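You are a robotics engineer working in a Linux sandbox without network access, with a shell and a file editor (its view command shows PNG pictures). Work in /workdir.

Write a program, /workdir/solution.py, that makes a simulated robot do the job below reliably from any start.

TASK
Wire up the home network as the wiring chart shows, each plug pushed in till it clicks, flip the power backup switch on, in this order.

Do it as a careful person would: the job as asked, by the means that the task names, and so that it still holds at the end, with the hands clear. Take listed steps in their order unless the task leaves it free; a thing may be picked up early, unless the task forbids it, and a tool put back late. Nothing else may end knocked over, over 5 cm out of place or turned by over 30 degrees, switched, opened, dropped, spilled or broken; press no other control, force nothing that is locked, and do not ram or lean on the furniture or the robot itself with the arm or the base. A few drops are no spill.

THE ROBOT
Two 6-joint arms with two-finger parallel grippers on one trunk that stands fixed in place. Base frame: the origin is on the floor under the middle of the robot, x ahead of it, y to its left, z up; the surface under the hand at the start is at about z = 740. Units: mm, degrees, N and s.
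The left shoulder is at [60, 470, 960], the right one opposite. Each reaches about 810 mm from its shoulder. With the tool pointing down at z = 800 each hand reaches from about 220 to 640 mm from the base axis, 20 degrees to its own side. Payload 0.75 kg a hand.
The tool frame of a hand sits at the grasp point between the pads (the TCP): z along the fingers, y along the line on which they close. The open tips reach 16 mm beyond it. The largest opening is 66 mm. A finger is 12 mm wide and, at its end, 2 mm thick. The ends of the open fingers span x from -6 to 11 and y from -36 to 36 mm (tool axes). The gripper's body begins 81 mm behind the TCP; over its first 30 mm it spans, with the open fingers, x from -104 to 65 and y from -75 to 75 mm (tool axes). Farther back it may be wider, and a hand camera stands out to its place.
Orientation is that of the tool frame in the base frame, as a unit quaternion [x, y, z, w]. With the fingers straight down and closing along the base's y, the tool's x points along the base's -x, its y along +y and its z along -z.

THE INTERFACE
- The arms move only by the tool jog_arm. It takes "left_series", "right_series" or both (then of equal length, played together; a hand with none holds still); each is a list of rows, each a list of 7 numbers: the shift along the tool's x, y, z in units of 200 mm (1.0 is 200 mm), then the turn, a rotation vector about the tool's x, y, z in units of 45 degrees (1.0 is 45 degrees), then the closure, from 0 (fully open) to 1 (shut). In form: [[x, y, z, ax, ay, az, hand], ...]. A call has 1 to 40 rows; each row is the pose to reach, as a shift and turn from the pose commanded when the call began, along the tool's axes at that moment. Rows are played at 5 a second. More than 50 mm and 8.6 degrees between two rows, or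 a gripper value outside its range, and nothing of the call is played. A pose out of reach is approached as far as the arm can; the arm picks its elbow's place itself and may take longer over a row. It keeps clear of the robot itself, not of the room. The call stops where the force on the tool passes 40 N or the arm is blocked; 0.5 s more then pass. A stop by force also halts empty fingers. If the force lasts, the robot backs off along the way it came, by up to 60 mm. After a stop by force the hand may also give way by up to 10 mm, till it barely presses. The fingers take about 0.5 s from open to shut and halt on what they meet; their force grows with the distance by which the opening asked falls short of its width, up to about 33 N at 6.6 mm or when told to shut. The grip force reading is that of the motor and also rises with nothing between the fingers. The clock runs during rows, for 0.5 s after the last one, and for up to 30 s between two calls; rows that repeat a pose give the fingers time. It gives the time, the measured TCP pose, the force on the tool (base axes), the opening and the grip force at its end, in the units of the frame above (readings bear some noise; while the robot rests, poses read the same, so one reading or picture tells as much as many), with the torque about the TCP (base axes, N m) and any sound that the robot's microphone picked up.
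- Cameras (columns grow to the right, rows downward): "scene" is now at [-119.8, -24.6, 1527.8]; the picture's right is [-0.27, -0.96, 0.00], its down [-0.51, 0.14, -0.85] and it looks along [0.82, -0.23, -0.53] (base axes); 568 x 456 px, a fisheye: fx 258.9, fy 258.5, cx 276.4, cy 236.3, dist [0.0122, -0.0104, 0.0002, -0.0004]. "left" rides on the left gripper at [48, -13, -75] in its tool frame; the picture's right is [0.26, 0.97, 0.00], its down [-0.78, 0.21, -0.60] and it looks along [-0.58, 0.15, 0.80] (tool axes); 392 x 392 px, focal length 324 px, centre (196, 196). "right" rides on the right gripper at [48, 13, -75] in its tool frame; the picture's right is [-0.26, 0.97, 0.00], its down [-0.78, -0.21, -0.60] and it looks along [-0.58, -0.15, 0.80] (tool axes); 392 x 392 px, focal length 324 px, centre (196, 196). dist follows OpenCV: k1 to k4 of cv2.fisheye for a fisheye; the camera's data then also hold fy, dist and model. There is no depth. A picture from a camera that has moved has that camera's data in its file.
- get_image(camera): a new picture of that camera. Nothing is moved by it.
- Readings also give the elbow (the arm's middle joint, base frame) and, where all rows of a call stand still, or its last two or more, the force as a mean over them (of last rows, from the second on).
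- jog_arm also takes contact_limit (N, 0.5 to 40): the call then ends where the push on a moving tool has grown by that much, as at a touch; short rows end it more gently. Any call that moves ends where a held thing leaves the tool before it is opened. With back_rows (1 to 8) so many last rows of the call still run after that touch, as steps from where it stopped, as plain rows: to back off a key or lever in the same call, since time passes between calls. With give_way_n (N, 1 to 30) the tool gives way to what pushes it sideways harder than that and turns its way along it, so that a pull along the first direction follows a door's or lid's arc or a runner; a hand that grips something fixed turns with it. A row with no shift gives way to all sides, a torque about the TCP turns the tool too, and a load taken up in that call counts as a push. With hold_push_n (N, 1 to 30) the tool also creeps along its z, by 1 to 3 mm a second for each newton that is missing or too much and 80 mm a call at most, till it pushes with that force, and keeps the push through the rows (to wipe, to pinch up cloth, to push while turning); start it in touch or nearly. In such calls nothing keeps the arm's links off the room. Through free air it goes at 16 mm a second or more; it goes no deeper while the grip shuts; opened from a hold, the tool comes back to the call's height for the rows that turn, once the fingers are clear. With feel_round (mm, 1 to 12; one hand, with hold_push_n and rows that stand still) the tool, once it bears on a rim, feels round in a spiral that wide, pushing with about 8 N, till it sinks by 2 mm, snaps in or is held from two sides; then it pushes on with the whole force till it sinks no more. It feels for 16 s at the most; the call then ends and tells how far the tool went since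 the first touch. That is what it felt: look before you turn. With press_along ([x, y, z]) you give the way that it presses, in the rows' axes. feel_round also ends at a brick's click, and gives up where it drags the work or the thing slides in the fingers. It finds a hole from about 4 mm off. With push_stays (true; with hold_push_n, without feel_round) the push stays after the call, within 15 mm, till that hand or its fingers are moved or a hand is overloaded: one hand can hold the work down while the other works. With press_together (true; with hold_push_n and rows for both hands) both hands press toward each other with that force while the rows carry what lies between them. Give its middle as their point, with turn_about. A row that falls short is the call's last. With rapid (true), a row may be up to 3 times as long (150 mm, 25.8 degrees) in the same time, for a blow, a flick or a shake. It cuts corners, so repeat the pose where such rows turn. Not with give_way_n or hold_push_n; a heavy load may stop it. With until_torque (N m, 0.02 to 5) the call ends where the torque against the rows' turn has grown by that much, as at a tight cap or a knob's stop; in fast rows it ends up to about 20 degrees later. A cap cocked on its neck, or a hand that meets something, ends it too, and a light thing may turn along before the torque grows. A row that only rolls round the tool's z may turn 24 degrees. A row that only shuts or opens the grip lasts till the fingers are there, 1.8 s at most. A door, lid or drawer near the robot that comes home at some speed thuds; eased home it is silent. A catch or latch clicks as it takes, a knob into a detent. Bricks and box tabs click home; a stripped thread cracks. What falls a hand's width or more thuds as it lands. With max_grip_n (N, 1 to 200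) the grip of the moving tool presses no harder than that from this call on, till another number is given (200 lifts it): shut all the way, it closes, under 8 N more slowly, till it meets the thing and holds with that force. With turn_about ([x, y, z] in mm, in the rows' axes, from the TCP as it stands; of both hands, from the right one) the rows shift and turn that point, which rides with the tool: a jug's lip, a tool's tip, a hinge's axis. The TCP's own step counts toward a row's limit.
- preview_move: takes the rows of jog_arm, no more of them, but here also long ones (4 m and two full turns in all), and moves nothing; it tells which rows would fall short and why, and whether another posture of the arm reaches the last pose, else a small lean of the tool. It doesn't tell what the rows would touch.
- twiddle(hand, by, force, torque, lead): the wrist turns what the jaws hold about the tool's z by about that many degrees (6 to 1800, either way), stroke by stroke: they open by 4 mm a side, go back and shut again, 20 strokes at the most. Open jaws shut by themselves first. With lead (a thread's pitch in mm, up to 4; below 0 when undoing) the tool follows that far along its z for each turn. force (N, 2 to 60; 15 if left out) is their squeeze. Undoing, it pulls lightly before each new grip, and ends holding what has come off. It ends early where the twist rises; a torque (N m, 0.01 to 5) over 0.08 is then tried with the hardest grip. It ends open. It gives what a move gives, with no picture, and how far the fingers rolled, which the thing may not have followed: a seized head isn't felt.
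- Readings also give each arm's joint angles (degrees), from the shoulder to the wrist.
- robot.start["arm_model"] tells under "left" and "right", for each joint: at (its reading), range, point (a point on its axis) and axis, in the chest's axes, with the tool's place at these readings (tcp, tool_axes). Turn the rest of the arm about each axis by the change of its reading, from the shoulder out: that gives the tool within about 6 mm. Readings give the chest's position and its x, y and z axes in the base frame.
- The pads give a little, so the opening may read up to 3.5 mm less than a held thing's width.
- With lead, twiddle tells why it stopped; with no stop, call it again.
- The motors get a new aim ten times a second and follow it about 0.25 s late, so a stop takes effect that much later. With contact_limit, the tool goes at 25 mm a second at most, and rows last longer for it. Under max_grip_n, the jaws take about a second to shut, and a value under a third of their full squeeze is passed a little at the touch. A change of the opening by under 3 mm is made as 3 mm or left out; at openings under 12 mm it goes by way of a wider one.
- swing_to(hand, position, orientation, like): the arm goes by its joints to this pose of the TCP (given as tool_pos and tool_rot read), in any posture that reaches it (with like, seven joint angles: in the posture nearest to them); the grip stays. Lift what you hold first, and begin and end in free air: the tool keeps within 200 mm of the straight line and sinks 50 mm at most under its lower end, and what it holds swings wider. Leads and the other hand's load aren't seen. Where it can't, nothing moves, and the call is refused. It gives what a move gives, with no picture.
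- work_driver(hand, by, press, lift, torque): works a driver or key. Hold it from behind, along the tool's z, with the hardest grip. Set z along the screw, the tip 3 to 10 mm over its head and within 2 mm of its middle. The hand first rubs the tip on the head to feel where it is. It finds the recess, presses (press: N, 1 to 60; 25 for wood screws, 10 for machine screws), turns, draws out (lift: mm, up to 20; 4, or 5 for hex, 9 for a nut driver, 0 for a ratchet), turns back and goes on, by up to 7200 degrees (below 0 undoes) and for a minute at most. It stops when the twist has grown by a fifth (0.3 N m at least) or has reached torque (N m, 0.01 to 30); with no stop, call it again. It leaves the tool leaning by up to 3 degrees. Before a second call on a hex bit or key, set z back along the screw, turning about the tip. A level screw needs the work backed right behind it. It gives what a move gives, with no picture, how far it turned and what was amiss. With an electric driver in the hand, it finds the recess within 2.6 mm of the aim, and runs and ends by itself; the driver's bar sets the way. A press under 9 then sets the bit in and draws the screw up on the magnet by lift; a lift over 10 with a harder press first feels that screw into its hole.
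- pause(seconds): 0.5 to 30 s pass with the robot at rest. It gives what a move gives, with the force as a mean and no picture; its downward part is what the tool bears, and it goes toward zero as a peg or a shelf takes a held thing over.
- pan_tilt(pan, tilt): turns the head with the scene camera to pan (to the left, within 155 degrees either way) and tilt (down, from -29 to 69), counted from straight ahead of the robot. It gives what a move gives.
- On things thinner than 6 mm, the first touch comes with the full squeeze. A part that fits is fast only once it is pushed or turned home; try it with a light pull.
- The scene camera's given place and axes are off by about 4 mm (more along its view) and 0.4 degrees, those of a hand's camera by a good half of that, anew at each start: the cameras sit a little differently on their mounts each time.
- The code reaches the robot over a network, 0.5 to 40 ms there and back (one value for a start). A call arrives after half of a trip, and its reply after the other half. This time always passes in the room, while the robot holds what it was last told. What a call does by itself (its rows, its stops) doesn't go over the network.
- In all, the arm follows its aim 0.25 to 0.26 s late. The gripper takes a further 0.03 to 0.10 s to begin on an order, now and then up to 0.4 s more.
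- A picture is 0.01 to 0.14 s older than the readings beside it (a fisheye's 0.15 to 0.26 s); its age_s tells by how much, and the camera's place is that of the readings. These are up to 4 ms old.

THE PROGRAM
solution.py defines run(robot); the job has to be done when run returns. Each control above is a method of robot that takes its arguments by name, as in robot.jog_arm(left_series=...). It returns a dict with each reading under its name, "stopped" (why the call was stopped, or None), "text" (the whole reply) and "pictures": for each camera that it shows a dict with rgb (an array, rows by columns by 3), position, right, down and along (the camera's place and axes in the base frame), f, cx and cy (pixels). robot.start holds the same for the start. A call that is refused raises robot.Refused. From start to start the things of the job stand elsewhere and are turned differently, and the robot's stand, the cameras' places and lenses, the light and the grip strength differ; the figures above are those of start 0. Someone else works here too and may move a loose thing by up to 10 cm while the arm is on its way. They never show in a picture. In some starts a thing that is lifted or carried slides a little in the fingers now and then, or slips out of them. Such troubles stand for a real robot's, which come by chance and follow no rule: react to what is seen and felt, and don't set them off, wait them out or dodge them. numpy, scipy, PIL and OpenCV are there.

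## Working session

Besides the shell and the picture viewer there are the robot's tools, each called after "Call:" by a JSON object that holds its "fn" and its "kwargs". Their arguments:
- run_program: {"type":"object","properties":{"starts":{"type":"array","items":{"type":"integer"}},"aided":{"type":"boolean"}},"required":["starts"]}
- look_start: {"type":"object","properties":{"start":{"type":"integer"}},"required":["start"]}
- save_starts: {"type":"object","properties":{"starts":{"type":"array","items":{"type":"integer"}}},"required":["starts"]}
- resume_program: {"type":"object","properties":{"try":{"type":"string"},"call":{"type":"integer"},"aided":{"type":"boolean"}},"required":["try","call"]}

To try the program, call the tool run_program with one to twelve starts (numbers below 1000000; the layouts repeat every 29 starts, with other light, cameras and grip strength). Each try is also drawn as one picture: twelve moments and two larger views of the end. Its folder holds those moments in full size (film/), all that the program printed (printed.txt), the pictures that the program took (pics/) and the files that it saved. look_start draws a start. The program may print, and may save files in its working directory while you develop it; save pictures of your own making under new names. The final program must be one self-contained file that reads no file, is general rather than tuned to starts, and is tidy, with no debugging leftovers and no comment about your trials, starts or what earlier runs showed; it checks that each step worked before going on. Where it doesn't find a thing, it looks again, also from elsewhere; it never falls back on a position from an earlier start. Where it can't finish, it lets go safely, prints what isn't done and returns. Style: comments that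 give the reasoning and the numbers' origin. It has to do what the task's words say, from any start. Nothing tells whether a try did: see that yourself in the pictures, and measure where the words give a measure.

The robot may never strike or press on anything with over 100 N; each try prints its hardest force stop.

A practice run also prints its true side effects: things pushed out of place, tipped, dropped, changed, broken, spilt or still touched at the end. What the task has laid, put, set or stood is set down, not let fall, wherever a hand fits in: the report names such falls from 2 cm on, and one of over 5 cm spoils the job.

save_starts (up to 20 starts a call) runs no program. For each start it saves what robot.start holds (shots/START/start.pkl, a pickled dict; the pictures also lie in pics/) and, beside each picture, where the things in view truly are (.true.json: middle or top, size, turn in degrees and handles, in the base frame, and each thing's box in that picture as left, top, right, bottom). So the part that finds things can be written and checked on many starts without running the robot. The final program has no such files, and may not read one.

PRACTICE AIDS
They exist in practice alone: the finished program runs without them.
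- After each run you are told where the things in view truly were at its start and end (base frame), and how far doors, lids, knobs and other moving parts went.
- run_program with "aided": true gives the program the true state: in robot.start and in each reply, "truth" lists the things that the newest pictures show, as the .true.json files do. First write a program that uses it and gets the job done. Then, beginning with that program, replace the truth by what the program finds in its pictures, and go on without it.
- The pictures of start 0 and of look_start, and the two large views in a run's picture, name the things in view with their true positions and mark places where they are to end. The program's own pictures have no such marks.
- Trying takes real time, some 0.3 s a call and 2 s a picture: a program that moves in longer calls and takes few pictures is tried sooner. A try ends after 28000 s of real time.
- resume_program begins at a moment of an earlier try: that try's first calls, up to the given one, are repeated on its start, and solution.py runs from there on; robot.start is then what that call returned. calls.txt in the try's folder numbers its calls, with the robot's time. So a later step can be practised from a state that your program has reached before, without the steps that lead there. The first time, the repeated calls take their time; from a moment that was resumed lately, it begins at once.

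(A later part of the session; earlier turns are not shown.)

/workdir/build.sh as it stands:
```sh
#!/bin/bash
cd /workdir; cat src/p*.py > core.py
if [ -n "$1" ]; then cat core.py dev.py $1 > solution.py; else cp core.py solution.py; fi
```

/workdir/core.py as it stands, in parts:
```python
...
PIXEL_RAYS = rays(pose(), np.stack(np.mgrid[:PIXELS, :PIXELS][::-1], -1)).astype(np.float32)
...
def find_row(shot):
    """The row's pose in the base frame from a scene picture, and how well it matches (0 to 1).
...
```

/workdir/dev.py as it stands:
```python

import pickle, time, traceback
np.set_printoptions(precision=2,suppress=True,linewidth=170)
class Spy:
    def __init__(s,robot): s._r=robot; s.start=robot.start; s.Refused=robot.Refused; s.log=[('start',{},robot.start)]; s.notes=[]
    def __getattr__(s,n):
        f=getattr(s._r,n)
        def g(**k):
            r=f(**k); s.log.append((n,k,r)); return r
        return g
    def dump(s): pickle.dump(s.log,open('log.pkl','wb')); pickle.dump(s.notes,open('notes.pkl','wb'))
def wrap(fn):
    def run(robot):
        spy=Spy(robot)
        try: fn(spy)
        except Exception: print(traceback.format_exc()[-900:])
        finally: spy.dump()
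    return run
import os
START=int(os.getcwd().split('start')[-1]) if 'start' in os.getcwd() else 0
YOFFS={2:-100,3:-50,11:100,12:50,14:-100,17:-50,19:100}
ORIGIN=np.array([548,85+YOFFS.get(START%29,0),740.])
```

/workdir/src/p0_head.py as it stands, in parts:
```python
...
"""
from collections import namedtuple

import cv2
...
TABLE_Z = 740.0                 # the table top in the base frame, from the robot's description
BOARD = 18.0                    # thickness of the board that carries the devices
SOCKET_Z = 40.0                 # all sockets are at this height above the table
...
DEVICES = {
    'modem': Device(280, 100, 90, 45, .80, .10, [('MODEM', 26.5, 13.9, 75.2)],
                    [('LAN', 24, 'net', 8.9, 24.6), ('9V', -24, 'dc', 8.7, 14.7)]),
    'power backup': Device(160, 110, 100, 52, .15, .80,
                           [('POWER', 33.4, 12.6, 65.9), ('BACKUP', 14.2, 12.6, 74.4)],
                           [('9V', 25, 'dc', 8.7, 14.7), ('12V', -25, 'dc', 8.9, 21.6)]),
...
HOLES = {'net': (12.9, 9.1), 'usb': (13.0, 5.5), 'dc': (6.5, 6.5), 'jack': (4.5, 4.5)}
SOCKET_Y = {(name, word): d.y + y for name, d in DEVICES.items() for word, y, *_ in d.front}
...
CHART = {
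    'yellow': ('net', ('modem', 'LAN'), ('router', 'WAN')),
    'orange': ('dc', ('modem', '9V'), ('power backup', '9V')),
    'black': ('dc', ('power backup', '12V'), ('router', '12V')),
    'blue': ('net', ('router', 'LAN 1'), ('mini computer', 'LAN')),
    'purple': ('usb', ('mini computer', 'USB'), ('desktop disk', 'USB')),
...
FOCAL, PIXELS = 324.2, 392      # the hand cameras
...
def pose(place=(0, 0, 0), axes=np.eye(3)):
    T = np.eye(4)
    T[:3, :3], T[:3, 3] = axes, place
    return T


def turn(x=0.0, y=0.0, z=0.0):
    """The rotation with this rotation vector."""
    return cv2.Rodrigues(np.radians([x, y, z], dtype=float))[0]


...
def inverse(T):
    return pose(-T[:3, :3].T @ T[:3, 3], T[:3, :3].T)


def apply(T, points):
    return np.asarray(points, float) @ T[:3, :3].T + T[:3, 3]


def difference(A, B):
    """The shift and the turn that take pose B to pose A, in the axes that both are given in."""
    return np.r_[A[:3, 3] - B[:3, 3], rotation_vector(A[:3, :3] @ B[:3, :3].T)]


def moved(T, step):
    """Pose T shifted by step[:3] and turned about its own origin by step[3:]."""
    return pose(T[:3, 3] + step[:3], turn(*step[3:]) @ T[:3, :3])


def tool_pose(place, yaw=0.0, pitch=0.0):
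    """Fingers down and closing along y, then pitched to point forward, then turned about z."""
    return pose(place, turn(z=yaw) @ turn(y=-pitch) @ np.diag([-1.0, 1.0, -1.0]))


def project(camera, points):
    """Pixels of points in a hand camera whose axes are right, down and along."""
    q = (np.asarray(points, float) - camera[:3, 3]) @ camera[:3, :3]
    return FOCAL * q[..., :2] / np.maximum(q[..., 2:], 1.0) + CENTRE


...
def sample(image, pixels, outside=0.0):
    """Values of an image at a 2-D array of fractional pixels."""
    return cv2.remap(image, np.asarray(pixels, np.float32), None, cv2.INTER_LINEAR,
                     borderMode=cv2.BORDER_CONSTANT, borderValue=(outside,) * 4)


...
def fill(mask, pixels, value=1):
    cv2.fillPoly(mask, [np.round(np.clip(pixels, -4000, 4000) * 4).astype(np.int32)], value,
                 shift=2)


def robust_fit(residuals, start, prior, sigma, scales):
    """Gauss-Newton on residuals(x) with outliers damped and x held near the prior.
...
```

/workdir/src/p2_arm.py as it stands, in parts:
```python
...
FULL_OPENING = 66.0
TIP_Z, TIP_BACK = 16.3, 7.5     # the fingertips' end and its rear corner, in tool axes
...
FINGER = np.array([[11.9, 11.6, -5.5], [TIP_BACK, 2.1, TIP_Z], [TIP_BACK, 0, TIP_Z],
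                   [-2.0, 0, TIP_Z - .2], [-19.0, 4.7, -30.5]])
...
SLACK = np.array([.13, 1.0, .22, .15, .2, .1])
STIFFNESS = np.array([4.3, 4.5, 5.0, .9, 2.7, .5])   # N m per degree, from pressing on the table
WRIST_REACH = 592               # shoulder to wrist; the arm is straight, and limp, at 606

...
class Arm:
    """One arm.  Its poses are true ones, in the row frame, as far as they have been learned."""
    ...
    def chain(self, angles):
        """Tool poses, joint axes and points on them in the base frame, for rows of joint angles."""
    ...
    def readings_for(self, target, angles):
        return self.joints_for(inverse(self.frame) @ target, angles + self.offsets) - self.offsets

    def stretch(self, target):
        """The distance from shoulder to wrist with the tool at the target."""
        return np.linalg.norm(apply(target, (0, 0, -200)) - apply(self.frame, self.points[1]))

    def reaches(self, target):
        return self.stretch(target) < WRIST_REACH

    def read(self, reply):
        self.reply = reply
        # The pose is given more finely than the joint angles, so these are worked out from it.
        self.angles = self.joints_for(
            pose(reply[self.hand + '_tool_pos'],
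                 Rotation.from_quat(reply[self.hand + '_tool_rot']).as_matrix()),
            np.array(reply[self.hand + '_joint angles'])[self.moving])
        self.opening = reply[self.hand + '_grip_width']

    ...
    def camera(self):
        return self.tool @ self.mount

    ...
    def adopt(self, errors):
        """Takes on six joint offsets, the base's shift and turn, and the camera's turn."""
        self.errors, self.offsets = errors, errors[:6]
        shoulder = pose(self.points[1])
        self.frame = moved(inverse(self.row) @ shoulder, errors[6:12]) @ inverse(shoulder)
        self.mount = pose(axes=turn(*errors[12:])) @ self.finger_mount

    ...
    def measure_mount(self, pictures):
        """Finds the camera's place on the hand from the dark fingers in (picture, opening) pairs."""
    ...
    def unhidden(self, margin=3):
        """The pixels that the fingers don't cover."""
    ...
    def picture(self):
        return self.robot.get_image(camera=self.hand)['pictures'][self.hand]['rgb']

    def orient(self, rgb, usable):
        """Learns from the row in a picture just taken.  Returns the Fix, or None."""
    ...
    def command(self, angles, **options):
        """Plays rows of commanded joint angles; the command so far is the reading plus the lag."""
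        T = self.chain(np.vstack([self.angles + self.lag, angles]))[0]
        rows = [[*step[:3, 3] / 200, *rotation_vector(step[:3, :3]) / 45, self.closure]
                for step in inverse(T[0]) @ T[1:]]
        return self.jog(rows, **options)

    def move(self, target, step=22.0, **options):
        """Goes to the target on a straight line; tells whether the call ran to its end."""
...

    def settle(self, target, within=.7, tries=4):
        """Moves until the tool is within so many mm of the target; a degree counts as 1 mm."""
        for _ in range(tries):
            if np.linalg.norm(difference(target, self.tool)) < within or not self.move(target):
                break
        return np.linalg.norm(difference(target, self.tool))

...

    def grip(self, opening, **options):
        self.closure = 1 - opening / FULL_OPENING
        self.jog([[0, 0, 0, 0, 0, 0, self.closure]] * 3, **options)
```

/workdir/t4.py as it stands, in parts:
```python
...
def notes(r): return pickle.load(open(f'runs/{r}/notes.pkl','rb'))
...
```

View /workdir/v/a.png

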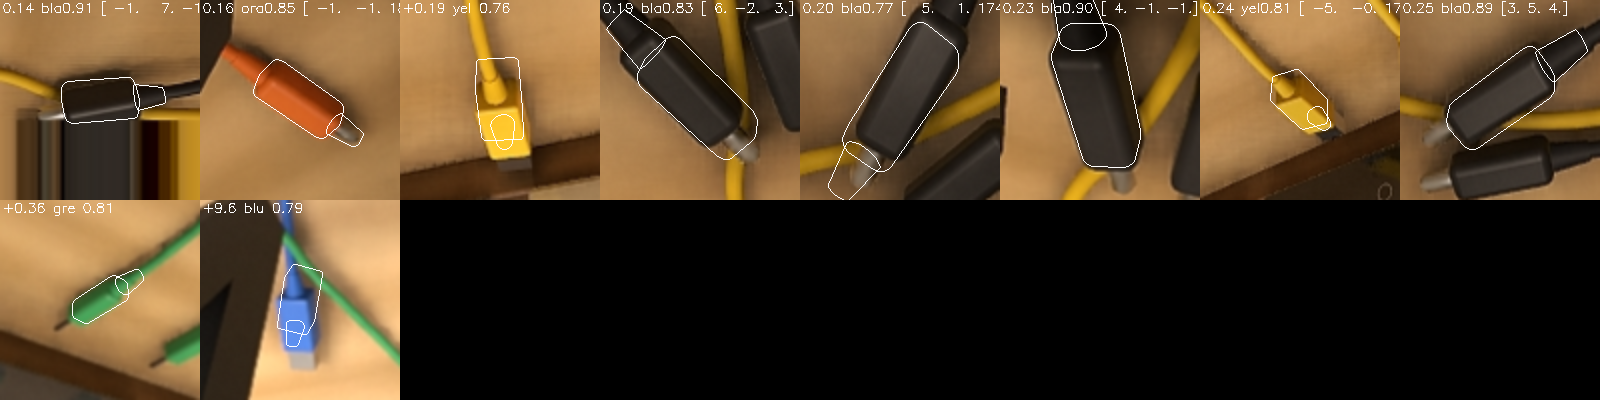

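```bash
cd /workdir && cat > src/p3_plugs.py <<'EOF'

# ------------------------------------------------------------------------------------------------
# Seeing plugs and leads
# ------------------------------------------------------------------------------------------------
# A plug is a rounded box with a metal nose in front and a tapered sleeve behind.  Its frame sits in
# the middle of the box, with x toward the nose.  Sizes come from silhouettes in close pictures.
Shape = namedtuple('Shape', 'width height rounding nose')
SHAPES = {'net': Shape(14, 13, 1.5, 13), 'usb': Shape(16, 10.4, 1.5, 9),
          'dc': Shape(11.4, 11.4, 2.7, 10), 'jack': Shape(10, 10, 2.6, 14)}
BODY, SLEEVE, CABLE = 28.0, 10.0, 4.5
# Each colour relative to the wood, in the plane of log(red / green) and log(blue / green): the
# sector that it falls in (degrees) and how far out it lies.  Shade moves a pixel little in there.
TINTS = {'yellow': (-120, -68, .75), 'orange': (-68, 25, .58), 'purple': (35, 98, .93),
         'blue': (98, 160, 1.15), 'green': (160, 240, .92)}
GREY = np.float32([-.17, .34])  # where black plastic and bare metal lie in that plane
PLAN = np.stack(np.mgrid[-330:10, -460:490], -1)        # the table before the row, mm by mm
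ALONG = np.arange(-22, 27, 2)   # stations along a plug at which its surroundings are noted

# A loose plug: the free room to its left and right, and whether a cable lies over it, by station.
Sighting = namedtuple('Sighting', 'colour pose room covered')


def shape_of(colour):
    return SHAPES[CHART[colour][0]]


def ramp(value, low, high):
    return np.clip((value - low) / (high - low), 0, 1)


def lattice(xs, ys, zs):
    return np.stack(np.meshgrid(xs, ys, zs, indexing='ij'), -1).reshape(-1, 3).astype(float)


def plan_at(height):
    return np.dstack([PLAN, np.full(PLAN.shape[:2], height)])


@cache
def solids(colour):
    """Point clouds whose convex hulls are a plug's body, sleeve and nose."""
    shape = shape_of(colour)
    ball = lattice(*[[-1, -.45, -.01, .01, .45, 1]] * 3)
    ball = ball[np.abs(ball).max(1) == 1]
    core = np.array([BODY, shape.width, shape.height]) / 2 - shape.rounding
    body = np.sign(ball) * core + shape.rounding * ball / np.linalg.norm(ball, axis=1)[:, None]
    around = np.linspace(0, 2 * np.pi, 24, endpoint=False)
    sleeve = [np.c_[x + 0 * around, radius * np.cos(around), radius * np.sin(around)]
              for x, radius in ((-BODY / 2, 4.2), (-BODY / 2 - SLEEVE, 2.8))]
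    y, z = np.divide(HOLES[CHART[colour][0]], 2)
    return body, np.vstack(sleeve), lattice([BODY / 2, BODY / 2 + shape.nose], [-y, y], [-z, z])


def silhouette(camera, colour, plug, margin):
    """The pixels that a plug covers, and those within a margin of them."""
    mask = np.zeros((PIXELS, PIXELS), np.uint8)
    for part in solids(colour):
        points = apply(plug, part)
        if apply(inverse(camera), points)[:, 2].min() > 10:
            fill(mask, cv2.convexHull(project(camera, points).astype(np.float32))[:, 0])
    return cv2.dilate(mask, np.ones((2 * margin + 1,) * 2)) > 0


def outside_by(pixels, cloud):
    """How far pixels lie outside the convex hull of a cloud of pixels (inside: below zero)."""
    hull = cloud[cv2.convexHull(cloud.astype(np.float32), returnPoints=False)[:, 0]]
    edge = np.roll(hull, -1, 0) - hull
    normal = edge[:, ::-1] * [1, -1] / (np.linalg.norm(edge, axis=1)[:, None] + 1e-9)
    return (pixels @ normal.T - (cloud @ normal.T).max(0)).max(1)


class View:
    """A hand picture with its camera's pose, sorted into the leads' colours.

    Only the known pixels count: those not hidden by the fingers or by plugs in their sockets.
    """

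    def __init__(self, rgb, camera, known):
        self.camera, self.known = camera, known
        way = PIXEL_RAYS @ camera[:3, :3].T
        spot = camera[:3, 3] + way * (camera[2, 3] / np.maximum(-way[..., 2:], 1e-3))
        # The wood reaches from the robot's own plate to the board and to the next bench.
        self.table = known & (spot[..., 0] > -330) & (spot[..., 0] < 2) & (spot[..., 1] > -455)
        smooth = cv2.GaussianBlur(rgb.astype(np.float32), (0, 0), .7) + 8     # 8 tames dark noise
        wood = np.median(smooth[self.table if self.table.sum() > 2000 else known], 0)
        light = np.log(smooth / wood)
        tint = light[..., ::2] - light[..., 1:2]
        hue = (np.degrees(np.arctan2(tint[..., 1], tint[..., 0])) + 120) % 360 - 120
        depth = np.hypot(tint[..., 0], tint[..., 1])
        self.share = {colour: ramp(depth / full, .1, .9) * ramp(hue, low - 6, low + 6)
                      * ramp(hue, high + 6, high - 6) for colour, (low, high, full) in TINTS.items()}
        coloured = np.max(list(self.share.values()), 0)
        # Black plastic may be glossy and shaded wood dark, so black is told by its lack of the
        # wood's warmth.  The wood's own is found by closing over anything narrower than 24 mm.
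        warmth = np.exp(light[..., ::2] - GREY) @ np.float32([1, -1])
        size = int(np.clip(24 * FOCAL / camera[2, 3], 15, 91)) | 1
        around = cv2.morphologyEx(cv2.blur(warmth * (known & (coloured < .3)), (3, 3)),
                                  cv2.MORPH_CLOSE, np.ones((size, size)))
        self.share['black'] = (ramp(warmth / np.maximum(around, .05), .85, -.05)
                               * ramp(cv2.dilate(coloured, None), .8, .55))
        self.clutter = (coloured > .5) | (self.share['black'] > .75)

    def foreign(self, colour):
        """Pixels of other leads, which may lie over a plug of this colour."""
        others = np.max([self.share[name] for name in TINTS if name != colour], 0)
        return cv2.dilate((others > .6).astype(np.uint8), np.ones((5, 5))) > 0

    def at(self, image, points):
        """An image of this view, read where a 2-D array of points in the row frame appears."""
        return sample(image.astype(np.float32), project(self.camera, points))

    def shows(self, plug):
        """Whether a plug lying there would be in full view, and from steep enough above."""
        way = plug[:3, 3] - self.camera[:3, 3]
        extent = apply(plug, lattice(np.arange(-28, 23, 4), [-9, 0, 9], [0]))
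        return self.at(self.known, extent[None]).mean() > .9 and np.hypot(*way[:2]) < -1.7 * way[2]

    def fit(self, colour, plug, sigma, known, reach=3.0):
        """Fits a plug's silhouette, from a pose up to `reach` mm off and held near it by sigma.

        Returns the pose and how well it agrees with the picture (0 to 1).
        """
        share, (body, sleeve, nose) = self.share[colour], solids(colour)
        known = known & ~self.foreign(colour)
        scale = FOCAL / np.linalg.norm(plug[:3, 3] - self.camera[:3, 3])       # pixels per mm

        def outside(pixels, T, *parts):
            return np.min([outside_by(pixels, project(self.camera, apply(T, part)))
                           for part in parts], 0)

        def near_body(pixels, T, margin):
            """Leaves out the far end of the sleeve, where the cable goes on."""
            near = outside(pixels, T, np.vstack([body, (-BODY / 2 - 4, 0, 0)])) < margin * scale
            if colour == 'black':       # the metal nose may look black as well
                near &= outside(pixels, T, nose + [3, 0, 0]) > .5 * scale
            return near

        edges = []
        for s, k, order in ((share, known, 1), (share.T, known.T, -1)):
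            row, column = np.nonzero(((s[:, 1:] > .5) != (s[:, :-1] > .5)) & k[:, 1:] & k[:, :-1])
            a, b = s[row, column], s[row, column + 1]
            edges.append(np.c_[column + (.5 - a) / (b - a), row][:, ::order])
        edges = np.vstack(edges)
        step = np.zeros(6)
        for margin, scales in ((reach + 4, np.array([1, .7, .5, .35]) * reach * scale),
                               (4, (1.5, 1, .7, .7))):
            near = edges[near_body(edges, plug @ moved(pose(), step), margin)]
            # Neighbouring edge points share their errors: all together count as some 30.
            step = robust_fit(lambda x: outside(near, plug @ moved(pose(), x), body, sleeve), step,
                              np.zeros(6), np.multiply(sigma, np.sqrt(30 / (len(near) + 1))), scales)
        plug = plug @ moved(pose(), step)
        pixels = np.argwhere(known[::2, ::2])[:, ::-1] * 2
        pixels = pixels[np.abs(pixels - project(self.camera, plug[:3, 3])).max(1) < 30 * scale]
        pixels = pixels[near_body(pixels, plug, 3)]
        model, seen = outside(pixels, plug, body, sleeve) < 0, share[pixels[:, 1], pixels[:, 0]] > .5
        # At least 160 square mm of it have to show; a pixel here stands for four.
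        return plug, (model & seen).sum() / max((model | seen).sum(), 40 * scale ** 2)

    def loose_plugs(self, colour):
        """The plugs of a colour that lie on the table."""
        shape = shape_of(colour)
        signs = (2 * ramp(self.share[colour], .35, .6) - 1) * (self.table & ~self.foreign(colour))
        plan = self.at(signs, plan_at(shape.height / 2))
        # Only a plug is 7 mm wide; there its pattern is tried in all directions: the colour on
        # the body and behind it, none of it beside the body and ahead of it.
        spots = np.argwhere(cv2.blur(plan, (7, 7))[::2, ::2] > .7)[:2000] * 2
        if not len(spots):
            return []
        w = shape.width / 2
        zones = [(np.arange(-12, 13, 2), np.linspace(1.5 - w, w - 1.5, 4), .4),
                 (np.arange(-32, -15, 2), [-1, 1], .15), (np.arange(20, 33, 2), [-3, 0, 3], -.25),
                 (np.arange(-22, 12, 4), [-w - 4, w + 4], -.2)]
        pattern = np.vstack([lattice(xs, ys, [weight / len(xs) / len(ys)]) for xs, ys, weight in zones])
        yaws = np.arange(-180, 180, 10)
        scores = np.array([sample(plan, (spots[:, None] + pattern[:, :2] @ turn(z=yaw)[:2, :2].T)
                                  [..., ::-1]) @ pattern[:, 2] for yaw in yaws])
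        fits, found = [], []
        while scores.max() > .5 and len(fits) < 12:
            k, n = np.unravel_index(scores.argmax(), scores.shape)
            guess = pose((*PLAN[tuple(spots[n])], shape.height / 2), turn(z=yaws[k]))
            plug, agreement = self.fit(colour, guess, (5, 5, .3, .3, 1, 10), self.table)
            fits.append((agreement + scores[k, n] / 2, agreement, plug))
            scores[np.ix_(np.cos(np.radians(yaws - yaws[k])) > 0,
                          np.linalg.norm(spots - spots[n], axis=1) < 12)] = 0
        spine = lattice(np.arange(-14, 15, 2), [0], [0])
        for _, agreement, plug in sorted(fits, key=lambda fit: -fit[0]):
            if agreement > .7 and all(np.linalg.norm(apply(inverse(other) @ plug, spine) / [17, 7, 99],
                                                     axis=1).min() > 1 for other in found):
                found.append(plug)
        return [self.sighting(colour, plug) for plug in found if self.shows(plug)]

    def sighting(self, colour, plug):
        shape = shape_of(colour)
        others = self.clutter & self.table & ~silhouette(self.camera, colour, plug, 2)
        flat = pose((*plug[:2, 3], 0), turn(z=heading(plug)))
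        away = np.arange(15)
        room = []
        for side in (1, -1):
            flank = apply(flat, lattice(ALONG, side * (shape.width / 2 + away), [CABLE / 2]))
            taken = self.at(others, flank.reshape(len(ALONG), -1, 3)) > .5
            taken = taken[:, 1:] & taken[:, :-1]        # anything thinner is a rim of shadow
            room.append(np.where(taken.any(1), taken.argmax(1), away[-1]))
        top = apply(plug, lattice(ALONG, [-3, 0, 3], [shape.height / 2 + 1]))
        over = self.foreign(colour) | (self.share['black'] > .75) & (colour != 'black')
        covered = self.at(over, top.reshape(len(ALONG), -1, 3)).max(1) > .5
        covered[ALONG > BODY / 2 - 4] &= self.at(
            self.foreign(colour), top.reshape(len(ALONG), -1, 3)).max(1)[ALONG > BODY / 2 - 4] > .5
        return Sighting(colour, plug, np.array(room), covered)
EOF
python - <<'EOF'
s=open('/workdir/src/p0_head.py').read()
s=s.replace("from collections import namedtuple\n","from collections import Counter, namedtuple\nfrom functools import cache\n")
s=s.replace('''def project(camera, points):''','''def heading(T):
    """The direction in which a plug or a hand points, seen from above; y is to its left."""
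    return np.degrees(np.arctan2(-T[0, 1], T[1, 1]))


def wrapped(angle):
    return (angle + 180) % 360 - 180


def project(camera, points):''')
open('/workdir/src/p0_head.py','w').write(s)
s=open('/workdir/src/p2_arm.py').read()
a=s.index("    def reaches(self");b=s.index("    def read(self")
s=s[:a]+'''    def bearing(self, target):
        """The direction from the shoulder to the wrist, seen from above."""
        way = apply(target, (0, 0, -200)) - apply(self.frame, self.points[1])
        return np.degrees(np.arctan2(way[1], way[0]))

    def yaw(self, target):
        """The hand's heading, counted the way round that the wrist can turn to it."""
        return self.bearing(target) + wrapped(heading(target) - self.bearing(target))

    def reaches(self, target, stretch=WRIST_REACH):
        if not 200 < self.stretch(target) < stretch:
            return False
        inward = -self.side * self.bearing(target)
        guess = np.array([inward, 0, 80, 0, 95, inward + self.side * self.yaw(target)])
        angles = self.readings_for(target, guess)
        return bool(np.all((angles > self.limits[:, 0] + 4) & (angles < self.limits[:, 1] - 4)))

'''+s[b:]
s=s.replace("WRIST_REACH = 592 ","WRIST_REACH = 585 ")
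a=s.index("    def settle(self");b=s.index("    def grip(self")
s=s[:a]+'''    def travel(self, target, height=110):
        """Goes up till the TCP is at least that high, across, and down to the target."""
        start, end = (pose((0, 0, max(0, height - T[2, 3]))) @ T for T in (self.tool, target))
        way = [start, end]
        if abs(self.yaw(end) - self.yaw(start)) > 120:  # the short way round may meet a stop
            way.insert(1, tool_pose((start[:3, 3] + end[:3, 3]) / 2,
                                    (self.yaw(start) + self.yaw(end)) / 2, 10))
        return all(np.linalg.norm(difference(T, self.tool)) < 6 or self.move(T)
                   for T in way) and (end[2, 3] == target[2, 3] or self.move(target))

    def aim(self, angles):
        """Commands these joint angles as they are, and gives the arm time to get there."""
        stopped = self.command([(self.angles + self.lag + angles) / 2, angles, angles])['stopped']
        self.lag = np.zeros(6) if stopped else angles - self.angles
        return not stopped

    def nudge(self, step):
        """Adds a small shift and turn to the command as it stands, so joints keep their slack."""
        return self.aim(self.readings_for(moved(self.tool, step), self.angles) + self.lag)

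    def press(self, target, slack, force, point):
        """Aims at the target while pushing with a force (N) at a point.

        A blocked tool that is merely told to go on pushes sideways half as hard as ahead, because
        the joints differ in stiffness.  So force is asked for as the joint torques that make it.
        """
        _, (axes,), (points,) = self.chain(self.angles + self.offsets)
        levers = np.cross(axes, apply(inverse(self.frame), point) - points)
        torques = levers @ (self.frame[:3, :3].T @ force) / 1000
        return self.aim(self.readings_for(target, self.angles) + slack + torques / STIFFNESS)

'''+s[b:]
open('/workdir/src/p2_arm.py','w').write(s)
EOF
cat > src/p4_job.py <<'EOF'

# ------------------------------------------------------------------------------------------------
# Planning grasps
# ------------------------------------------------------------------------------------------------
# At a pitch of 22 the fingers' front edges are upright and stay clear of a device's front; at 42
# the back of the hand is still 15 mm over the cables.  The more pitch, the farther the reach.
PITCHES = (22, 26, 30, 34, 38, 42)
# A way to take a plug.  With no socket it serves only to lay the plug down in a better place.
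Grasp = namedtuple('Grasp', 'cost arm tool opening socket')


def home(socket):
    """The pose of a plug that is pushed home: its body touches the device."""
    return pose((-BODY / 2, SOCKET_Y[socket], SOCKET_Z))


def hold(colour, pitch, along=0.0, low=1.2):
    """The tool in the frame of a lying plug, with the fingertips `low` over the table."""
    tips = apply(tool_pose((0, 0, 0), 0, pitch), FINGER[2:4])
    return tool_pose((along - tips[:, 0].mean(), 0,
                      low - shape_of(colour).height / 2 - tips[:, 2].min()), 0, pitch)


def hand_points(opening):
    """Points on the fingers and on the gripper's body, in tool axes, from the description."""
    fingers = [lattice(np.linspace(-2 - 35 * t, TIP_BACK + 19.5 * t, 3),
                       np.outer([-1, 1], opening / 2 + np.array([0, 2.1 + 40 * t])).ravel(),
                       [TIP_Z - (TIP_Z + 81) * t]) for t in np.linspace(0, 1, 14)]
    return np.vstack(fingers + [lattice(np.linspace(-104, 68, 9), np.linspace(-75, 75, 9), [-78, -111])])


def obstacles(sockets):
    """Boxes (low and high corner) that the hand keeps out of, given the sockets that hold plugs."""
    boxes = [[(0, d.y - d.width / 2, 0), (d.depth, d.y + d.width / 2, BOARD + d.height + 3)]
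             for d in DEVICES.values()]
    boxes += [[(4, -438, 0), (115, 338, BOARD)],
              [(85, -90, 0), (115, 90, 135)],           # the router's aerials
              [(135, -999, 0), (999, 999, 400)],        # the chart behind the row
              [(-400, 490, 0), (135, 999, 65)]]         # other people's things to the left
    boxes += [[(-BODY - SLEEVE, SOCKET_Y[s] - 8, 0), (0, SOCKET_Y[s] + 8, SOCKET_Z + 7)] for s in sockets]
    return np.array(boxes, float)


def collides(tool, opening, boxes, margin=2.0):
    points = apply(tool, hand_points(opening))[:, None]
    return bool(((points > boxes[:, 0] - margin) & (points < boxes[:, 1] + margin)).all(-1).any())


def finger_places(sighting):
    """Where the fingers may come down: cost, place along the plug, height, room left and right."""
    places = []
    for along in (0, -3, 3, -6, 6, -9):
        under = (ALONG >= along - 10) & (ALONG <= along + 7)    # a finger's length at cable height
        room = sighting.room[:, under].min(1)
        cost = abs(along) / 20 + 6 * sighting.covered[under].any() + sighting.covered.any()
        if room.min() >= 4:     # enough for the tip, whose slanted back then pushes a cable away
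            places.append((cost + max(0, 9 - room.min()) / 4, along, 1.2, np.clip(room - 2, 2, 8)))
        places.append((cost + 3 - room.min() / 10, along, CABLE + .7, np.array([5, 5])))
    return sorted(places, key=lambda place: place[0])


# ------------------------------------------------------------------------------------------------
# The job
# ------------------------------------------------------------------------------------------------
class Setback(Exception):
    """A step didn't work; the job goes on from a new look."""


class Job:
    def __init__(self, robot):
        self.robot = robot
        self.arms = []
        self.active = None
        self.seated = {}                # socket: colour
        self.loose = []                 # Sightings
        self.clutter = np.zeros(PLAN.shape[:2], np.float32)
        self.unsearched = []            # places to look at for plugs that are missing
        self.setbacks = Counter()       # by colour
        self.held = None                # colour, and pose in the tool frame

    # ---- getting to know the place

    def prepare(self):
        """Finds the row, then lets each arm learn its errors from pictures of it."""
        self.arms = [Arm(self.robot, hand, pose()) for hand in ('left', 'right')]
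        for arm in self.arms:           # out of the scene camera's way
            arm.move(tool_pose((300, 420 * arm.side, TABLE_Z + 310)))
        for pan, tilt in ((0, 48), (-15, 40), (15, 55)):
            self.robot.pan_tilt(pan=pan, tilt=tilt)
            row, score = find_row(self.robot.get_image(camera='scene')['pictures']['scene'])
            if score > .6:
                break
        else:
            raise Setback('the row of devices was not found')
        self.middle = -row[1, 3]        # the row's y straight ahead of the robot
        for arm in self.arms:
            arm.row = row
            arm.adopt(arm.errors)
        for arm in self.arms:
            self.use(arm)
            self.calibrate(arm)

    def calibrate(self, arm):
        # From high and safe to low and close, with all joints at various angles.
        views = [tool_pose((x, self.middle + y * arm.side, z), yaw * arm.side, pitch)
                 for x, y, z, yaw, pitch in (
                     (-150, 250, 170, 0, 10), (-100, 330, 130, -25, 5), (-110, 300, 70, -20, 30),
                     (-80, 200, 65, 20, 20), (-140, 130, 120, 25, 25), (-90, 60, 110, -20, 25),
                     (-60, 30, 60, 0, 35), (-160, 50, 70, -15, 20))]
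        arm.move(views[0])
        pictures = []
        for opening in (30, FULL_OPENING):
            arm.grip(opening)
            pictures.append((arm.picture(), arm.opening))
        arm.measure_mount(pictures)
        for view in views:
            arm.move(view)
            arm.orient(arm.picture(), arm.unhidden())
        if len(arm.fixes) < 5:
            raise Setback(f'the {arm.hand} hand could not make out the row')

    def use(self, arm):
        """Only one arm works at a time; the other waits high up on its own side."""
        if self.active not in (None, arm):
            self.active.travel(tool_pose((-220, self.middle + 420 * self.active.side, 250)))
        self.active = arm

    # ---- looking

    def observe(self):
        """Takes a picture with the working hand, and learns from the row in it."""
        arm = self.active
        rgb, known = arm.picture(), arm.unhidden()
        for socket, colour in self.seated.items():
            known &= ~silhouette(arm.camera, colour, home(socket), 4)
        own = self.held and silhouette(arm.camera, self.held[0], arm.tool @ self.held[1], 8)
        arm.orient(rgb, known & ~own if self.held else known)
        return View(rgb, arm.camera, known)

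    def look(self, point, distance, yaw=0.0, arms=None):
        """Looks down on a point as steeply as a hand can, and notes what lies around it."""
        arms = arms or sorted(self.arms, key=lambda arm: -arm.side * (point[1] - self.middle))
        for pitch, turned, arm in ((p, y, a) for p in range(-20, 41, 10) for a in arms
                                   for y in (yaw, -25 * a.side)):
            tool = tool_pose((0, 0, 0), turned, pitch)
            # The fingers hide the lower part of the picture, so the point goes above its middle.
            tool = pose(point - apply(tool @ arm.mount, (0, -.1 * distance, distance))) @ tool
            if tool[2, 3] > 75 and arm.reaches(tool) and not collides(
                    tool, FULL_OPENING, obstacles(self.seated), 12):
                break
        else:
            return None
        self.use(arm)
        arm.travel(tool)
        if arm.opening < 50:
            arm.grip(FULL_OPENING)
        view = self.observe()
        seen = view.at(view.table, plan_at(CABLE)) > .9
        self.clutter[seen] = view.at(view.clutter, plan_at(CABLE))[seen]
        found = [plug for colour in CHART for plug in view.loose_plugs(colour)]
        self.loose = found + [old for old in self.loose if not view.shows(old.pose) and not any(
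            new.colour == old.colour and np.linalg.norm((new.pose - old.pose)[:2, 3]) < 12 for new in found)]
        return view

    def open_sockets(self, colour):
        return [socket for socket in CHART[colour][1:] if socket not in self.seated]

    def sighted(self, colour):
        return [plug for plug in self.loose if plug.colour == colour]

    def plan_search(self, first=(0, 400), shift=0):
        """Pictures from 290 mm span 340 mm, so places 150 mm apart show everything twice."""
        self.unsearched = sorted(((-115 - shift, y + shift / 2, 0) for y in range(-380, 400, 150)),
                                 key=lambda place: abs(place[1] - first[1]))

    def search(self):
        while self.unsearched and any(len(self.sighted(c)) != len(self.open_sockets(c)) for c in CHART):
            self.look(np.array(self.unsearched.pop(0)), 290)

    # ---- choosing

    def inserters(self, colour, socket):
        """The arms and pitches with which a plug can be pushed into a socket, best first."""
        ways = [(pitch / 100 + max(0, arm.stretch(home(socket) @ hold(colour, pitch)) - 555) / 25, arm, pitch)
                for arm in self.arms for pitch in PITCHES]
        return sorted((way for way in ways if way[0] < 1.9), key=lambda way: way[0])

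    def socket_for(self, plug):
        """With both ends loose the left one gets the left socket, so the lead isn't crossed."""
        sockets = sorted(self.open_sockets(plug.colour), key=SOCKET_Y.get)
        others = [other.pose[1, 3] for other in self.sighted(plug.colour) if other is not plug]
        parting = others[0] if others else np.mean([SOCKET_Y[s] for s in sockets])
        return sockets[-1] if plug.pose[1, 3] > parting else sockets[0]

    def plan_grasp(self, plug, arms=None):
        """The cheapest grasp of a loose plug, or None."""
        socket, boxes = self.socket_for(plug), obstacles(self.seated)
        ways = [(*way, socket) for way in self.inserters(plug.colour, socket)]
        ways += [(2.2 + abs(pitch - 26) / 100, arm, pitch, None) for arm in self.arms
                 for pitch in (26, 34, 42, 10, 0, -15)]
        lying = pose((*plug.pose[:2, 3], shape_of(plug.colour).height / 2), turn(z=heading(plug.pose)))
        options = [(cost + effort, along, low, room, arm, pitch, aim if low < CABLE else None)
                   for cost, along, low, room in finger_places(plug) for effort, arm, pitch, aim in ways
                   if arm in (arms or self.arms)]
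        for cost, along, low, room, arm, pitch, aim in sorted(options, key=lambda option: option[0]):
            tool = lying @ pose((0, (room[0] - room[1]) / 2, 0)) @ hold(plug.colour, pitch, along, low)
            opening = shape_of(plug.colour).width + room.sum()
            if (arm.stretch(tool) < WRIST_REACH and not collides(tool, opening, boxes)
                    and arm.reaches(tool) and arm.reaches(pose((0, 0, 30)) @ tool, WRIST_REACH + 5)):
                return Grasp(cost, arm, tool, opening, aim)
        return None

    def priority(self, plug, grasp):
        """Low for a plug that is easy to take now, and whose cable won't come down on others."""
        def shadow(y, other):
            """How badly a plug in a socket at y, and its cable, would cover another plug."""
            return np.exp(-((other.pose[1, 3] - y) / 35) ** 2) * (1 + 2 * ramp(other.pose[0, 3], -90, -50))

        harm = sum(shadow(SOCKET_Y[self.socket_for(plug)], other) for other in self.loose if other is not plug)
        danger = sum(shadow(y, plug) for socket, y in SOCKET_Y.items() if socket not in self.seated)
        return (grasp.cost + harm - .3 * danger + 1.5 * self.setbacks[plug.colour]
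                + .3 * (grasp.arm is not self.active))

    def choose(self):
        grasps = [(plug, self.plan_grasp(plug)) for plug in self.loose if self.open_sockets(plug.colour)]
        return min(((plug, grasp) for plug, grasp in grasps if grasp),
                   key=lambda pair: self.priority(*pair), default=(None, None))

    # ---- taking and laying down

    def take(self, plug, grasp):
        """Grips a plug that has just been looked at, and lifts it.  Returns the grasp used."""
        arm, colour, shape = grasp.arm, plug.colour, shape_of(plug.colour)
        self.use(arm)
        arm.grip(max(34, grasp.opening))
        if not arm.travel(pose((0, 0, 25)) @ grasp.tool, 90):
            raise Setback('the way to the plug was blocked')
        view = self.observe()
        lying, agreement = view.fit(colour, plug.pose, (4, 4, .3, .3, 1, 6), view.table)
        if agreement < .65:
            raise Setback('the plug is no longer where it was')
        shift = lying[:3, 3] - plug.pose[:3, 3]
        tool = (pose((*lying[:2, 3], 0), turn(z=heading(lying) - heading(plug.pose)))
                @ pose((*-plug.pose[:2, 3], 0)) @ grasp.tool)
        if grasp.opening < 30:
            arm.grip(grasp.opening)
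        # Over the plug's top first, so that the last stretch goes straight down.
        arm.move(pose((0, 0, shape.height + 4)) @ tool)
        for height in (shape.height + 1, shape.height - 1):
            arm.nudge(difference(pose((0, 0, height)) @ tool, arm.tool))
        for height in np.linspace(shape.height - 1, 0, 4)[1:]:
            arm.nudge(difference(pose((0, 0, height)) @ tool, arm.tool) * [.5, .5, 1, .5, .5, .5])
        arm.lag = np.clip(arm.lag, -SLACK, SLACK)
        arm.grip(0)
        # The pads give by about 1 mm.  A wider grip has caught a cable as well.
        if not -2.5 < arm.opening - shape.width < 1:
            raise Setback(f'the fingers closed to {arm.opening:.1f} mm')
        # The fingers have centred the plug and turned it their way; it still lies on the table.
        flat = pose((*arm.tool[:2, 3], shape.height / 2), turn(z=heading(arm.tool)))
        flat = flat @ pose((apply(inverse(flat), lying[:3, 3])[0], 0, 0))
        self.held = colour, inverse(arm.tool) @ flat
        self.measure_held((2, .5, .3, .3, .7, 1.5))
        if plug.covered.any() or lying[0, 3] > -70:     # out from under whatever is over it
            arm.move(pose(flat[:3, :3] @ (-35, 0, 6)) @ arm.tool, step=8)
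        arm.move(pose((0, 0, 45)) @ arm.tool, step=12)
        self.measure_held()

    def measure_held(self, sigma=(1.5, .1, 1.5, .1, 3, .3)):
        """Fits the held plug anew.  Between the pads it can only slide and tip in their plane."""
        arm, (colour, held) = self.active, self.held
        if arm.opening < shape_of(colour).width - 3.5:
            self.held = None
            raise Setback('the plug slipped out of the fingers')
        view = self.observe()
        plug, agreement = view.fit(colour, arm.tool @ held, sigma, view.known)
        self.held = colour, inverse(arm.tool) @ plug
        return agreement

    def free_spot(self, colour, socket):
        """A clear place where the held plug can be laid, and taken again for its socket."""
        arm, grip = self.active, inverse(self.held[1])
        here = arm.tool[:2, 3]
        mess = cv2.blur(self.clutter, (39, 61)) + 2 * cv2.blur(self.clutter, (23, 41))
        ways = self.inserters(colour, socket)
        ways = [way for way in ways if way[0] < ways[0][0] + .3]
        spots = []
        for x, y in lattice(np.arange(-230, -85, 10), np.arange(-400, 400, 6), [0])[:, :2].astype(int):
            cost = (20 * mess[x - PLAN[0, 0, 0], y - PLAN[0, 0, 1]] + abs(x + 140) / 200
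                    + (abs(y - here[1]) + abs(y - SOCKET_Y[socket])) / 300)
            spots.append((cost, pose((x, y, shape_of(colour).height / 2))))
        for _, spot in sorted(spots, key=lambda pair: pair[0]):
            if (any(other.stretch(spot @ hold(colour, pitch)) < WRIST_REACH - 8 for _, other, pitch in ways)
                    and arm.reaches(spot @ grip)):
                return spot
        return pose((-170, self.middle + 30 * arm.side, shape_of(colour).height / 2))

    def lay_down(self, spot):
        arm, (colour, held) = self.active, self.held
        tool = spot @ inverse(held)
        lowest = apply(tool, FINGER[2:4])[:, 2].min()
        tool = pose((0, 0, max(0, .8 - lowest))) @ tool
        arm.travel(pose((0, 0, 20)) @ tool, 80)
        arm.move(pose((0, 0, 5)) @ tool, step=6)
        arm.move(tool, step=3)
        self.let_go()
        self.loose.append(Sighting(colour, spot, np.full((2, len(ALONG)), 14), ALONG > 99))

    def let_go(self):
        arm = self.active
        arm.grip(min(FULL_OPENING, arm.opening + 12))
        self.held = None
        arm.move(pose((-8, 0, 45)) @ arm.tool, step=12)

    # ---- plugging in

    def push(self, socket, offset, tilt):
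        """One try at the socket with the tip set off by (y, z).  Returns how it ended, and where."""
        arm, (colour, held) = self.active, self.held
        nose = shape_of(colour).nose
        tip = held @ pose((BODY / 2 + nose, 0, 0))
        mouth = pose((0, SOCKET_Y[socket], SOCKET_Z))
        goal = pose(mouth[:3, 3] + (0, *offset), turn(y=tilt))
        # Once all joints have taken up their slack in a run-up, small steps stay within 0.5 mm.
        for _ in range(3):
            slack = []
            for _ in range(16):
                off = difference(arm.tool @ tip, goal)
                if off[0] > -2.2:
                    break
                if not arm.nudge(np.r_[3.5 if off[0] < -8 else 1.5, -.4 * off[1:]]):
                    return 'blocked', off[1:3] + offset
                slack.append(arm.lag)
            if np.hypot(*off[1:3]) < 1.1 and len(slack) > 2:
                break
            arm.lag = np.clip(arm.lag, -SLACK, SLACK)
            arm.move(pose((-18, 0, 0)) @ goal @ inverse(tip))
        else:
            return 'blocked', off[1:3] + offset
        slack, force, landed = np.mean(slack[-3:], 0), 0.0, None
        for _ in range(40):
            before = (arm.tool @ tip)[:3, 3]
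            # Outside, the tip is steered to the goal; inside, the socket guides it.
            aside = (goal[:3, 3] - before) * [0, .5, .5] * (before[0] < 1.2)
            going = arm.press(pose(before + aside + (1.2, 0, 0), goal[:3, :3]) @ inverse(tip),
                              slack, (force, 0, 0), before)
            now = (arm.tool @ tip)[:3, 3] - mouth[:3, 3]
            if landed is None and now[0] > -.3:
                landed = now[1:]
            if 'snap' in str(arm.reply.get('heard')) and now[0] > nose - 5:
                if going:               # a last push, to be sure that it is all the way in
                    arm.press(pose((.6, 0, 0)) @ arm.tool, slack, (min(force, 12), 0, 0), before)
                ending = 'home'
                break
            # On a device's front the tip gives by under 1 mm.  With 11 N it is 4 mm into a
            # socket; these take up to 19 N, and with the joints' friction 40 N stop the arm.
            ending = 'missed' if now[0] < 2.4 else 'stuck'
            if not going or force > (11 if ending == 'missed' else 22):
                break
            # The arm's spring is about 2.6 N per mm: what the step fell short is asked as force.
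            force = max(0, force + 2.6 * (1.2 - (now[0] - before[0])))
        arm.aim(arm.angles)
        return ending, now[1:] if landed is None else landed

    def plug_in(self, socket):
        """Pushes the held plug home.  After a miss the likeliest place left is tried next."""
        arm, colour = self.active, self.held[0]
        before = shape_of(colour).nose + 24
        places = lattice(np.arange(-5, 5.1, .25), np.arange(-6, 6.1, .25), [0])[:, :2]
        belief = (1 + (places ** 2 / [1.0, 1.7]).sum(1) / 3) ** -2.5

        def catches(landed):            # a socket's funnel takes a tip that is 1.5 mm off
            return ramp(np.abs(places - landed).max(1), 2.0, 1.0)

        arm.travel(pose((-before - 18, 0, 0)) @ home(socket) @ inverse(self.held[1]), 90)
        for attempt in range(8):
            offset = max(places[::7], key=lambda place: belief @ catches(place)) if attempt else np.zeros(2)
            if self.measure_held() < .6:
                raise Setback('the plug has shifted in the fingers')
            tool = pose((-before, *offset)) @ home(socket) @ inverse(self.held[1])
            if not arm.reaches(pose((before, 0, 0)) @ tool, 600) or collides(
                    pose((before, 0, 0)) @ tool, arm.opening, obstacles([]), -1):
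                raise Setback('the plug has tipped in the fingers')
            arm.move(tool)
            ending, landed = self.push(socket, offset, 0)
            if ending == 'home':
                self.seated[socket] = colour
                self.let_go()
                return
            if ending == 'missed':
                belief = belief * (1 - .9 * catches(landed))
            arm.move(pose((-8, 0, 0)) @ arm.tool, step=2)
            arm.move(pose((-before - 16 - (arm.tool @ self.held[1])[0, 3] - BODY / 2, 0, 0)) @ arm.tool, step=6)
        raise Setback('the plug would not go in')

    def wire(self):
        self.plan_search()
        looked_at, idle = None, 0
        for _ in range(120):
            self.search()
            if len(self.seated) == 2 * len(CHART) or idle > 3:
                return
            plug, grasp = self.choose()
            if plug is None:
                idle += 1
                self.plan_search(shift=(0, 110, -40, 60)[idle % 4])
                continue
            # Things move, so a plug is taken only straight after a close look at it.
            if looked_at is None or np.linalg.norm(plug.pose[:2, 3] - looked_at) > 10:
                looked_at = plug.pose[:2, 3]
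                if not self.look(plug.pose[:3, 3], 190, heading(plug.pose), [grasp.arm]):
                    self.loose = [other for other in self.loose if other is not plug]
                if not self.unsearched and len(self.sighted(plug.colour)) != len(self.open_sockets(plug.colour)):
                    self.plan_search(looked_at)
                continue
            looked_at, socket = None, self.socket_for(plug)
            try:
                self.loose = [other for other in self.loose if other.colour != plug.colour]
                self.take(plug, grasp)
                if grasp.socket:
                    self.plug_in(socket)
                else:
                    self.setbacks[plug.colour] += .3
            except Setback as setback:
                print(f'{plug.colour}: {setback}')
                self.setbacks[plug.colour] += 1
            if self.held:
                self.lay_down(self.free_spot(plug.colour, socket))
            elif self.active.tool[2, 3] < 50:
                self.let_go()
            self.plan_search(plug.pose[:2, 3])
EOF
cat > j1.py <<'EOF'
def tpose(t):
    c=t['name'].split()[0]
    return pose(t['centre']-ORIGIN,turn(z=t['yaw']+90)@turn(y=90-t['tilt']))@pose((-(shape_of(c).nose-10)/2,0,0))
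class Dev(Job):
    def say(s,*a): print(f"[{len(s.robot.log)-1}]",*a,file=s.out,flush=True)
    def true(s,colour,near):
        for n,k,r in s.robot.log[::-1]:
            if n=='get_image':
                T=[tpose(t) for t in r.get('truth',[]) if t['name'].startswith(colour) and t['name'].endswith('plug')]
                T=[t for t in T if np.linalg.norm((t-near)[:3,3])<25]
                return min(T,key=lambda t:np.linalg.norm((t-near)[:3,3])) if T else None
    def observe(s):
        v=Job.observe(s);a=s.active;r=s.robot.log[-1][2]
        s.robot.notes.append(dict(call=len(s.robot.log)-1,tag=sys._getframe(1).f_code.co_name,hand=a.hand,rgb=r['pictures'][a.hand]['rgb'],camera=a.camera,tool=a.tool,mount=a.mount,free=v.known,opening=a.opening,truth=r.get('truth'),origin=ORIGIN,held=s.held,seated=dict(s.seated)))
        return v
    def take(s,plug,g):
        s.say('TAKE',plug.colour,plug.pose[:2,3].round(),f'yaw {heading(plug.pose):.0f} cost {g.cost:.1f} {g.arm.hand} pitch {np.degrees(np.arccos(-g.tool[2,2])):.0f} open {g.opening:.0f} z {g.tool[2,3]:.0f}',g.socket,'room',plug.room.min(1),'cov',plug.covered.sum())
        try: return Job.take(s,plug,g)
        except Setback as e: s.say('  SETBACK',e);raise
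    def measure_held(s,*a):
        h0=s.held[1];r=Job.measure_held(s,*a);P=s.active.tool@s.held[1];T=s.true(s.held[0],P)
        s.say(f'  held {r:.2f} w{s.active.opening:.1f} d',difference(inverse(h0)@s.held[1],pose())[[0,1,2,4,5]].round(1),'err',None if T is None else difference(inverse(T)@P,pose())[[0,1,2,4,5]].round(1))
        return r
    def plug_in(s,k):
        try: return Job.plug_in(s,k)
        except Setback as e: s.say('  SETBACK',e);raise
    def push(s,*a):
        r=Job.push(s,*a);s.say('  push',a[1:],r[0],r[1].round(1),f"x {(s.active.tool@s.held[1])[0,3]+14:.1f}");return r
    def lay_down(s,spot):
        s.say('  lay',spot[:2,3]);return Job.lay_down(s,spot)
import sys
def main(robot):
    j=Dev(robot);j.out=open('trace.txt','w');j.prepare();j.wire();print('seated',len(j.seated),dict(j.setbacks))
run=wrap(main)
EOF
./build.sh "j1.py"; python -c "import core"
```

```text
(no output)
```

Call:
{"fn": "run_program", "kwargs": {"starts": [1,0], "aided": true}}

```text
start 1: the program ran to its end; ended at 9795 s after 8030 calls; force stops 54, the hardest at 40 N; side effects: none; picture: runs/019_start1/film.png
truly, at the start (base frame, mm): yellow network lead middle [300.0, 190.0, 743.0]; yellow network plug middle [422.0, 249.0, 746.0], turned -78.0 degrees; yellow network plug middle [435.0, 188.0, 746.0], turned -78.0 degrees; orange power lead middle [364.0, 115.0, 743.0]; orange power plug middle [456.0, 150.0, 746.0], turned -87.0 degrees; orange power plug middle [459.0, 88.0, 746.0], turned -87.0 degrees; black power lead middle [386.0, 343.0, 743.0]; black power plug middle [469.0, 396.0, 746.0], turned -76.0 degrees; black power plug middle [484.0, 336.0, 746.0], turned -76.0 degrees; blue network lead middle [330.0,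 -161.0, 743.0]; blue network plug middle [441.0, -163.0, 746.0], turned -107.0 degrees; blue network plug middle [422.0, -222.0, 746.0], turned -107.0 degrees; purple usb lead middle [392.0, -340.0, 743.0]; purple usb plug middle [475.0, -270.0, 745.0], turned -66.0 degrees; purple usb plug middle [500.0, -327.0, 745.0], turned -66.0 degrees; green audio lead middle [304.0, -13.0, 743.0]
truly, at the end (base frame, mm): yellow network lead middle [430.0, 260.0, 761.0]; black power lead middle [453.0, 218.0, 765.0]; black power plug middle [533.0, 151.0, 779.0], turned -91.0 degrees; blue network lead middle [412.0, -53.0, 776.0]; blue network plug middle [398.0, 25.0, 752.0], turned 103.0 degrees; purple usb lead middle [442.0, -122.0, 768.0]; green audio lead middle [451.0, -227.0, 765.0]; memory module middle [400.0, -615.0, 769.0], turned -90.0 degrees; memory module middle [444.0, -615.0, 769.0], turned -90.0 degrees; network card middle [484.0, -612.0, 778.0], turned -90.0 degrees; graphics card middle [540.0, -614.0, 782.0], turned -90.0 degrees; slotted foam holder middle [518.0, -615.0, 754.0], turned -90.0 degrees; disk drive middle [588.0, -615.0, 786.0], turned -90.0 degrees; wiring chart middle [792.0, 23.0, 923.0], turned -90.0 degrees; disk drive middle [634.0, -615.0, 786.0], turned -90.0 degrees
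truly, parts that move: power backup switch turns from -11 (shut) to 11 (open) degrees: -11 at the start, -11 to -11 on the way, -11 at the end
orange: the plug has shifted in the fingers
black: the plug would not go in
orange: the fingers closed to 14.5 mm
orange: the fingers closed to 14.5 mm
purple: the plug would not go in
orange: the fingers closed to 14.3 mm
blue: the plug has tipped in the fingers
blue: the plug has tipped in the fingers
blue: the plug would not go in
blue: the plug would not go in
blue: the plug would not go in
blue: the plug would not go in
blue: the plug would not go in
blue: the plug would not go in
blue: the plug would not go in
blue: the plug would not go in
blue: the plug would not go in
blue: the plug would not go in
blue: the plug would not go in
blue: the plug would not go in
blue: the plug would not go in
blue: the plug would not go in
blue: the plug has shifted in the fingers
blue: the plug would not go in
blue: the plug would not go in
blue: the plug would not go in
blue: the plug would not go in
blue: the plug would not go in
blue: the plug would not go in
blue: the plug would not go in
blue: the plug would not go in
blue: the plug would not go in
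seated 11 {'orange': 4, 'black': 1, 'blue': 26.6, 'purple': 1.3}

start 0: the program ran to its end; ended at 3217 s after 2621 calls; force stops 12, the hardest at 40 N; side effects: none; picture: runs/019_start0/film.png
truly, at the start (base frame, mm): yellow network lead middle [392.0, 312.0, 743.0]; yellow network plug middle [526.0, 315.0, 746.0], turned -99.0 degrees; yellow network plug middle [515.0, 254.0, 746.0], turned -102.0 degrees; orange power lead middle [365.0, 107.0, 743.0]; orange power plug middle [456.0, 146.0, 746.0], turned -84.0 degrees; orange power plug middle [462.0, 85.0, 746.0], turned -84.0 degrees; black power lead middle [297.0, 338.0, 745.0]; black power plug middle [392.0, 361.0, 746.0], turned -91.0 degrees; black power plug middle [387.0, 338.0, 750.0], turned -71.0 degrees; blue network lead middle [290.0, -149.0, 743.0]; blue network plug middle [398.0, -131.0, 746.0], turned -97.0 degrees; blue network plug middle [391.0, -192.0, 746.0], turned -97.0 degrees; purple usb lead middle [396.0, -240.0, 743.0]; purple usb plug middle [505.0, -246.0, 745.0], turned -111.0 degrees; green audio lead middle [390.0, -56.0, 743.0]; green audio plug middle [507.0, -28.0, 745.0], turned -91.0 degrees
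truly, at the end (base frame, mm): yellow network lead middle [425.0, 249.0, 760.0]; orange power lead middle [461.0, 333.0, 770.0]; black power lead middle [449.0, 189.0, 767.0]; black power plug middle [533.0, 220.0, 781.0], turned -89.0 degrees; blue network lead middle [433.0, 3.0, 762.0]; purple usb lead middle [474.0, -106.0, 772.0]; green audio lead middle [489.0, -155.0, 782.0]; power backup switch middle [606.0, 245.0, 811.0], turned to -11.0 degrees (shut -11.0, open 11.0); memory module middle [400.0, -615.0, 769.0], turned -90.0 degrees; wiring chart middle [786.0, 43.0, 923.0], turned -92.0 degrees; memory module middle [444.0, -615.0, 769.0], turned -90.0 degrees; network card middle [484.0, -612.0, 778.0], turned -90.0 degrees; graphics card middle [540.0, -614.0, 782.0], turned -90.0 degrees; slotted foam holder middle [518.0, -615.0, 754.0], turned -90.0 degrees; disk drive middle [588.0, -615.0, 786.0], turned -90.0 degrees; disk drive middle [634.0, -615.0, 786.0], turned -90.0 degrees
truly, parts that move: power backup switch turns from -11 (shut) to 11 (open) degrees: -11 at the start, -11 to -11 on the way, -11 at the end
black: the fingers closed to 14.1 mm
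black: the plug would not go in
black: the plug would not go in
black: the plug would not go in
black: the plug would not go in
black: the plug would not go in
black: the plug would not go in
seated 12 {'black': 7.3, 'blue': 0.6}
```

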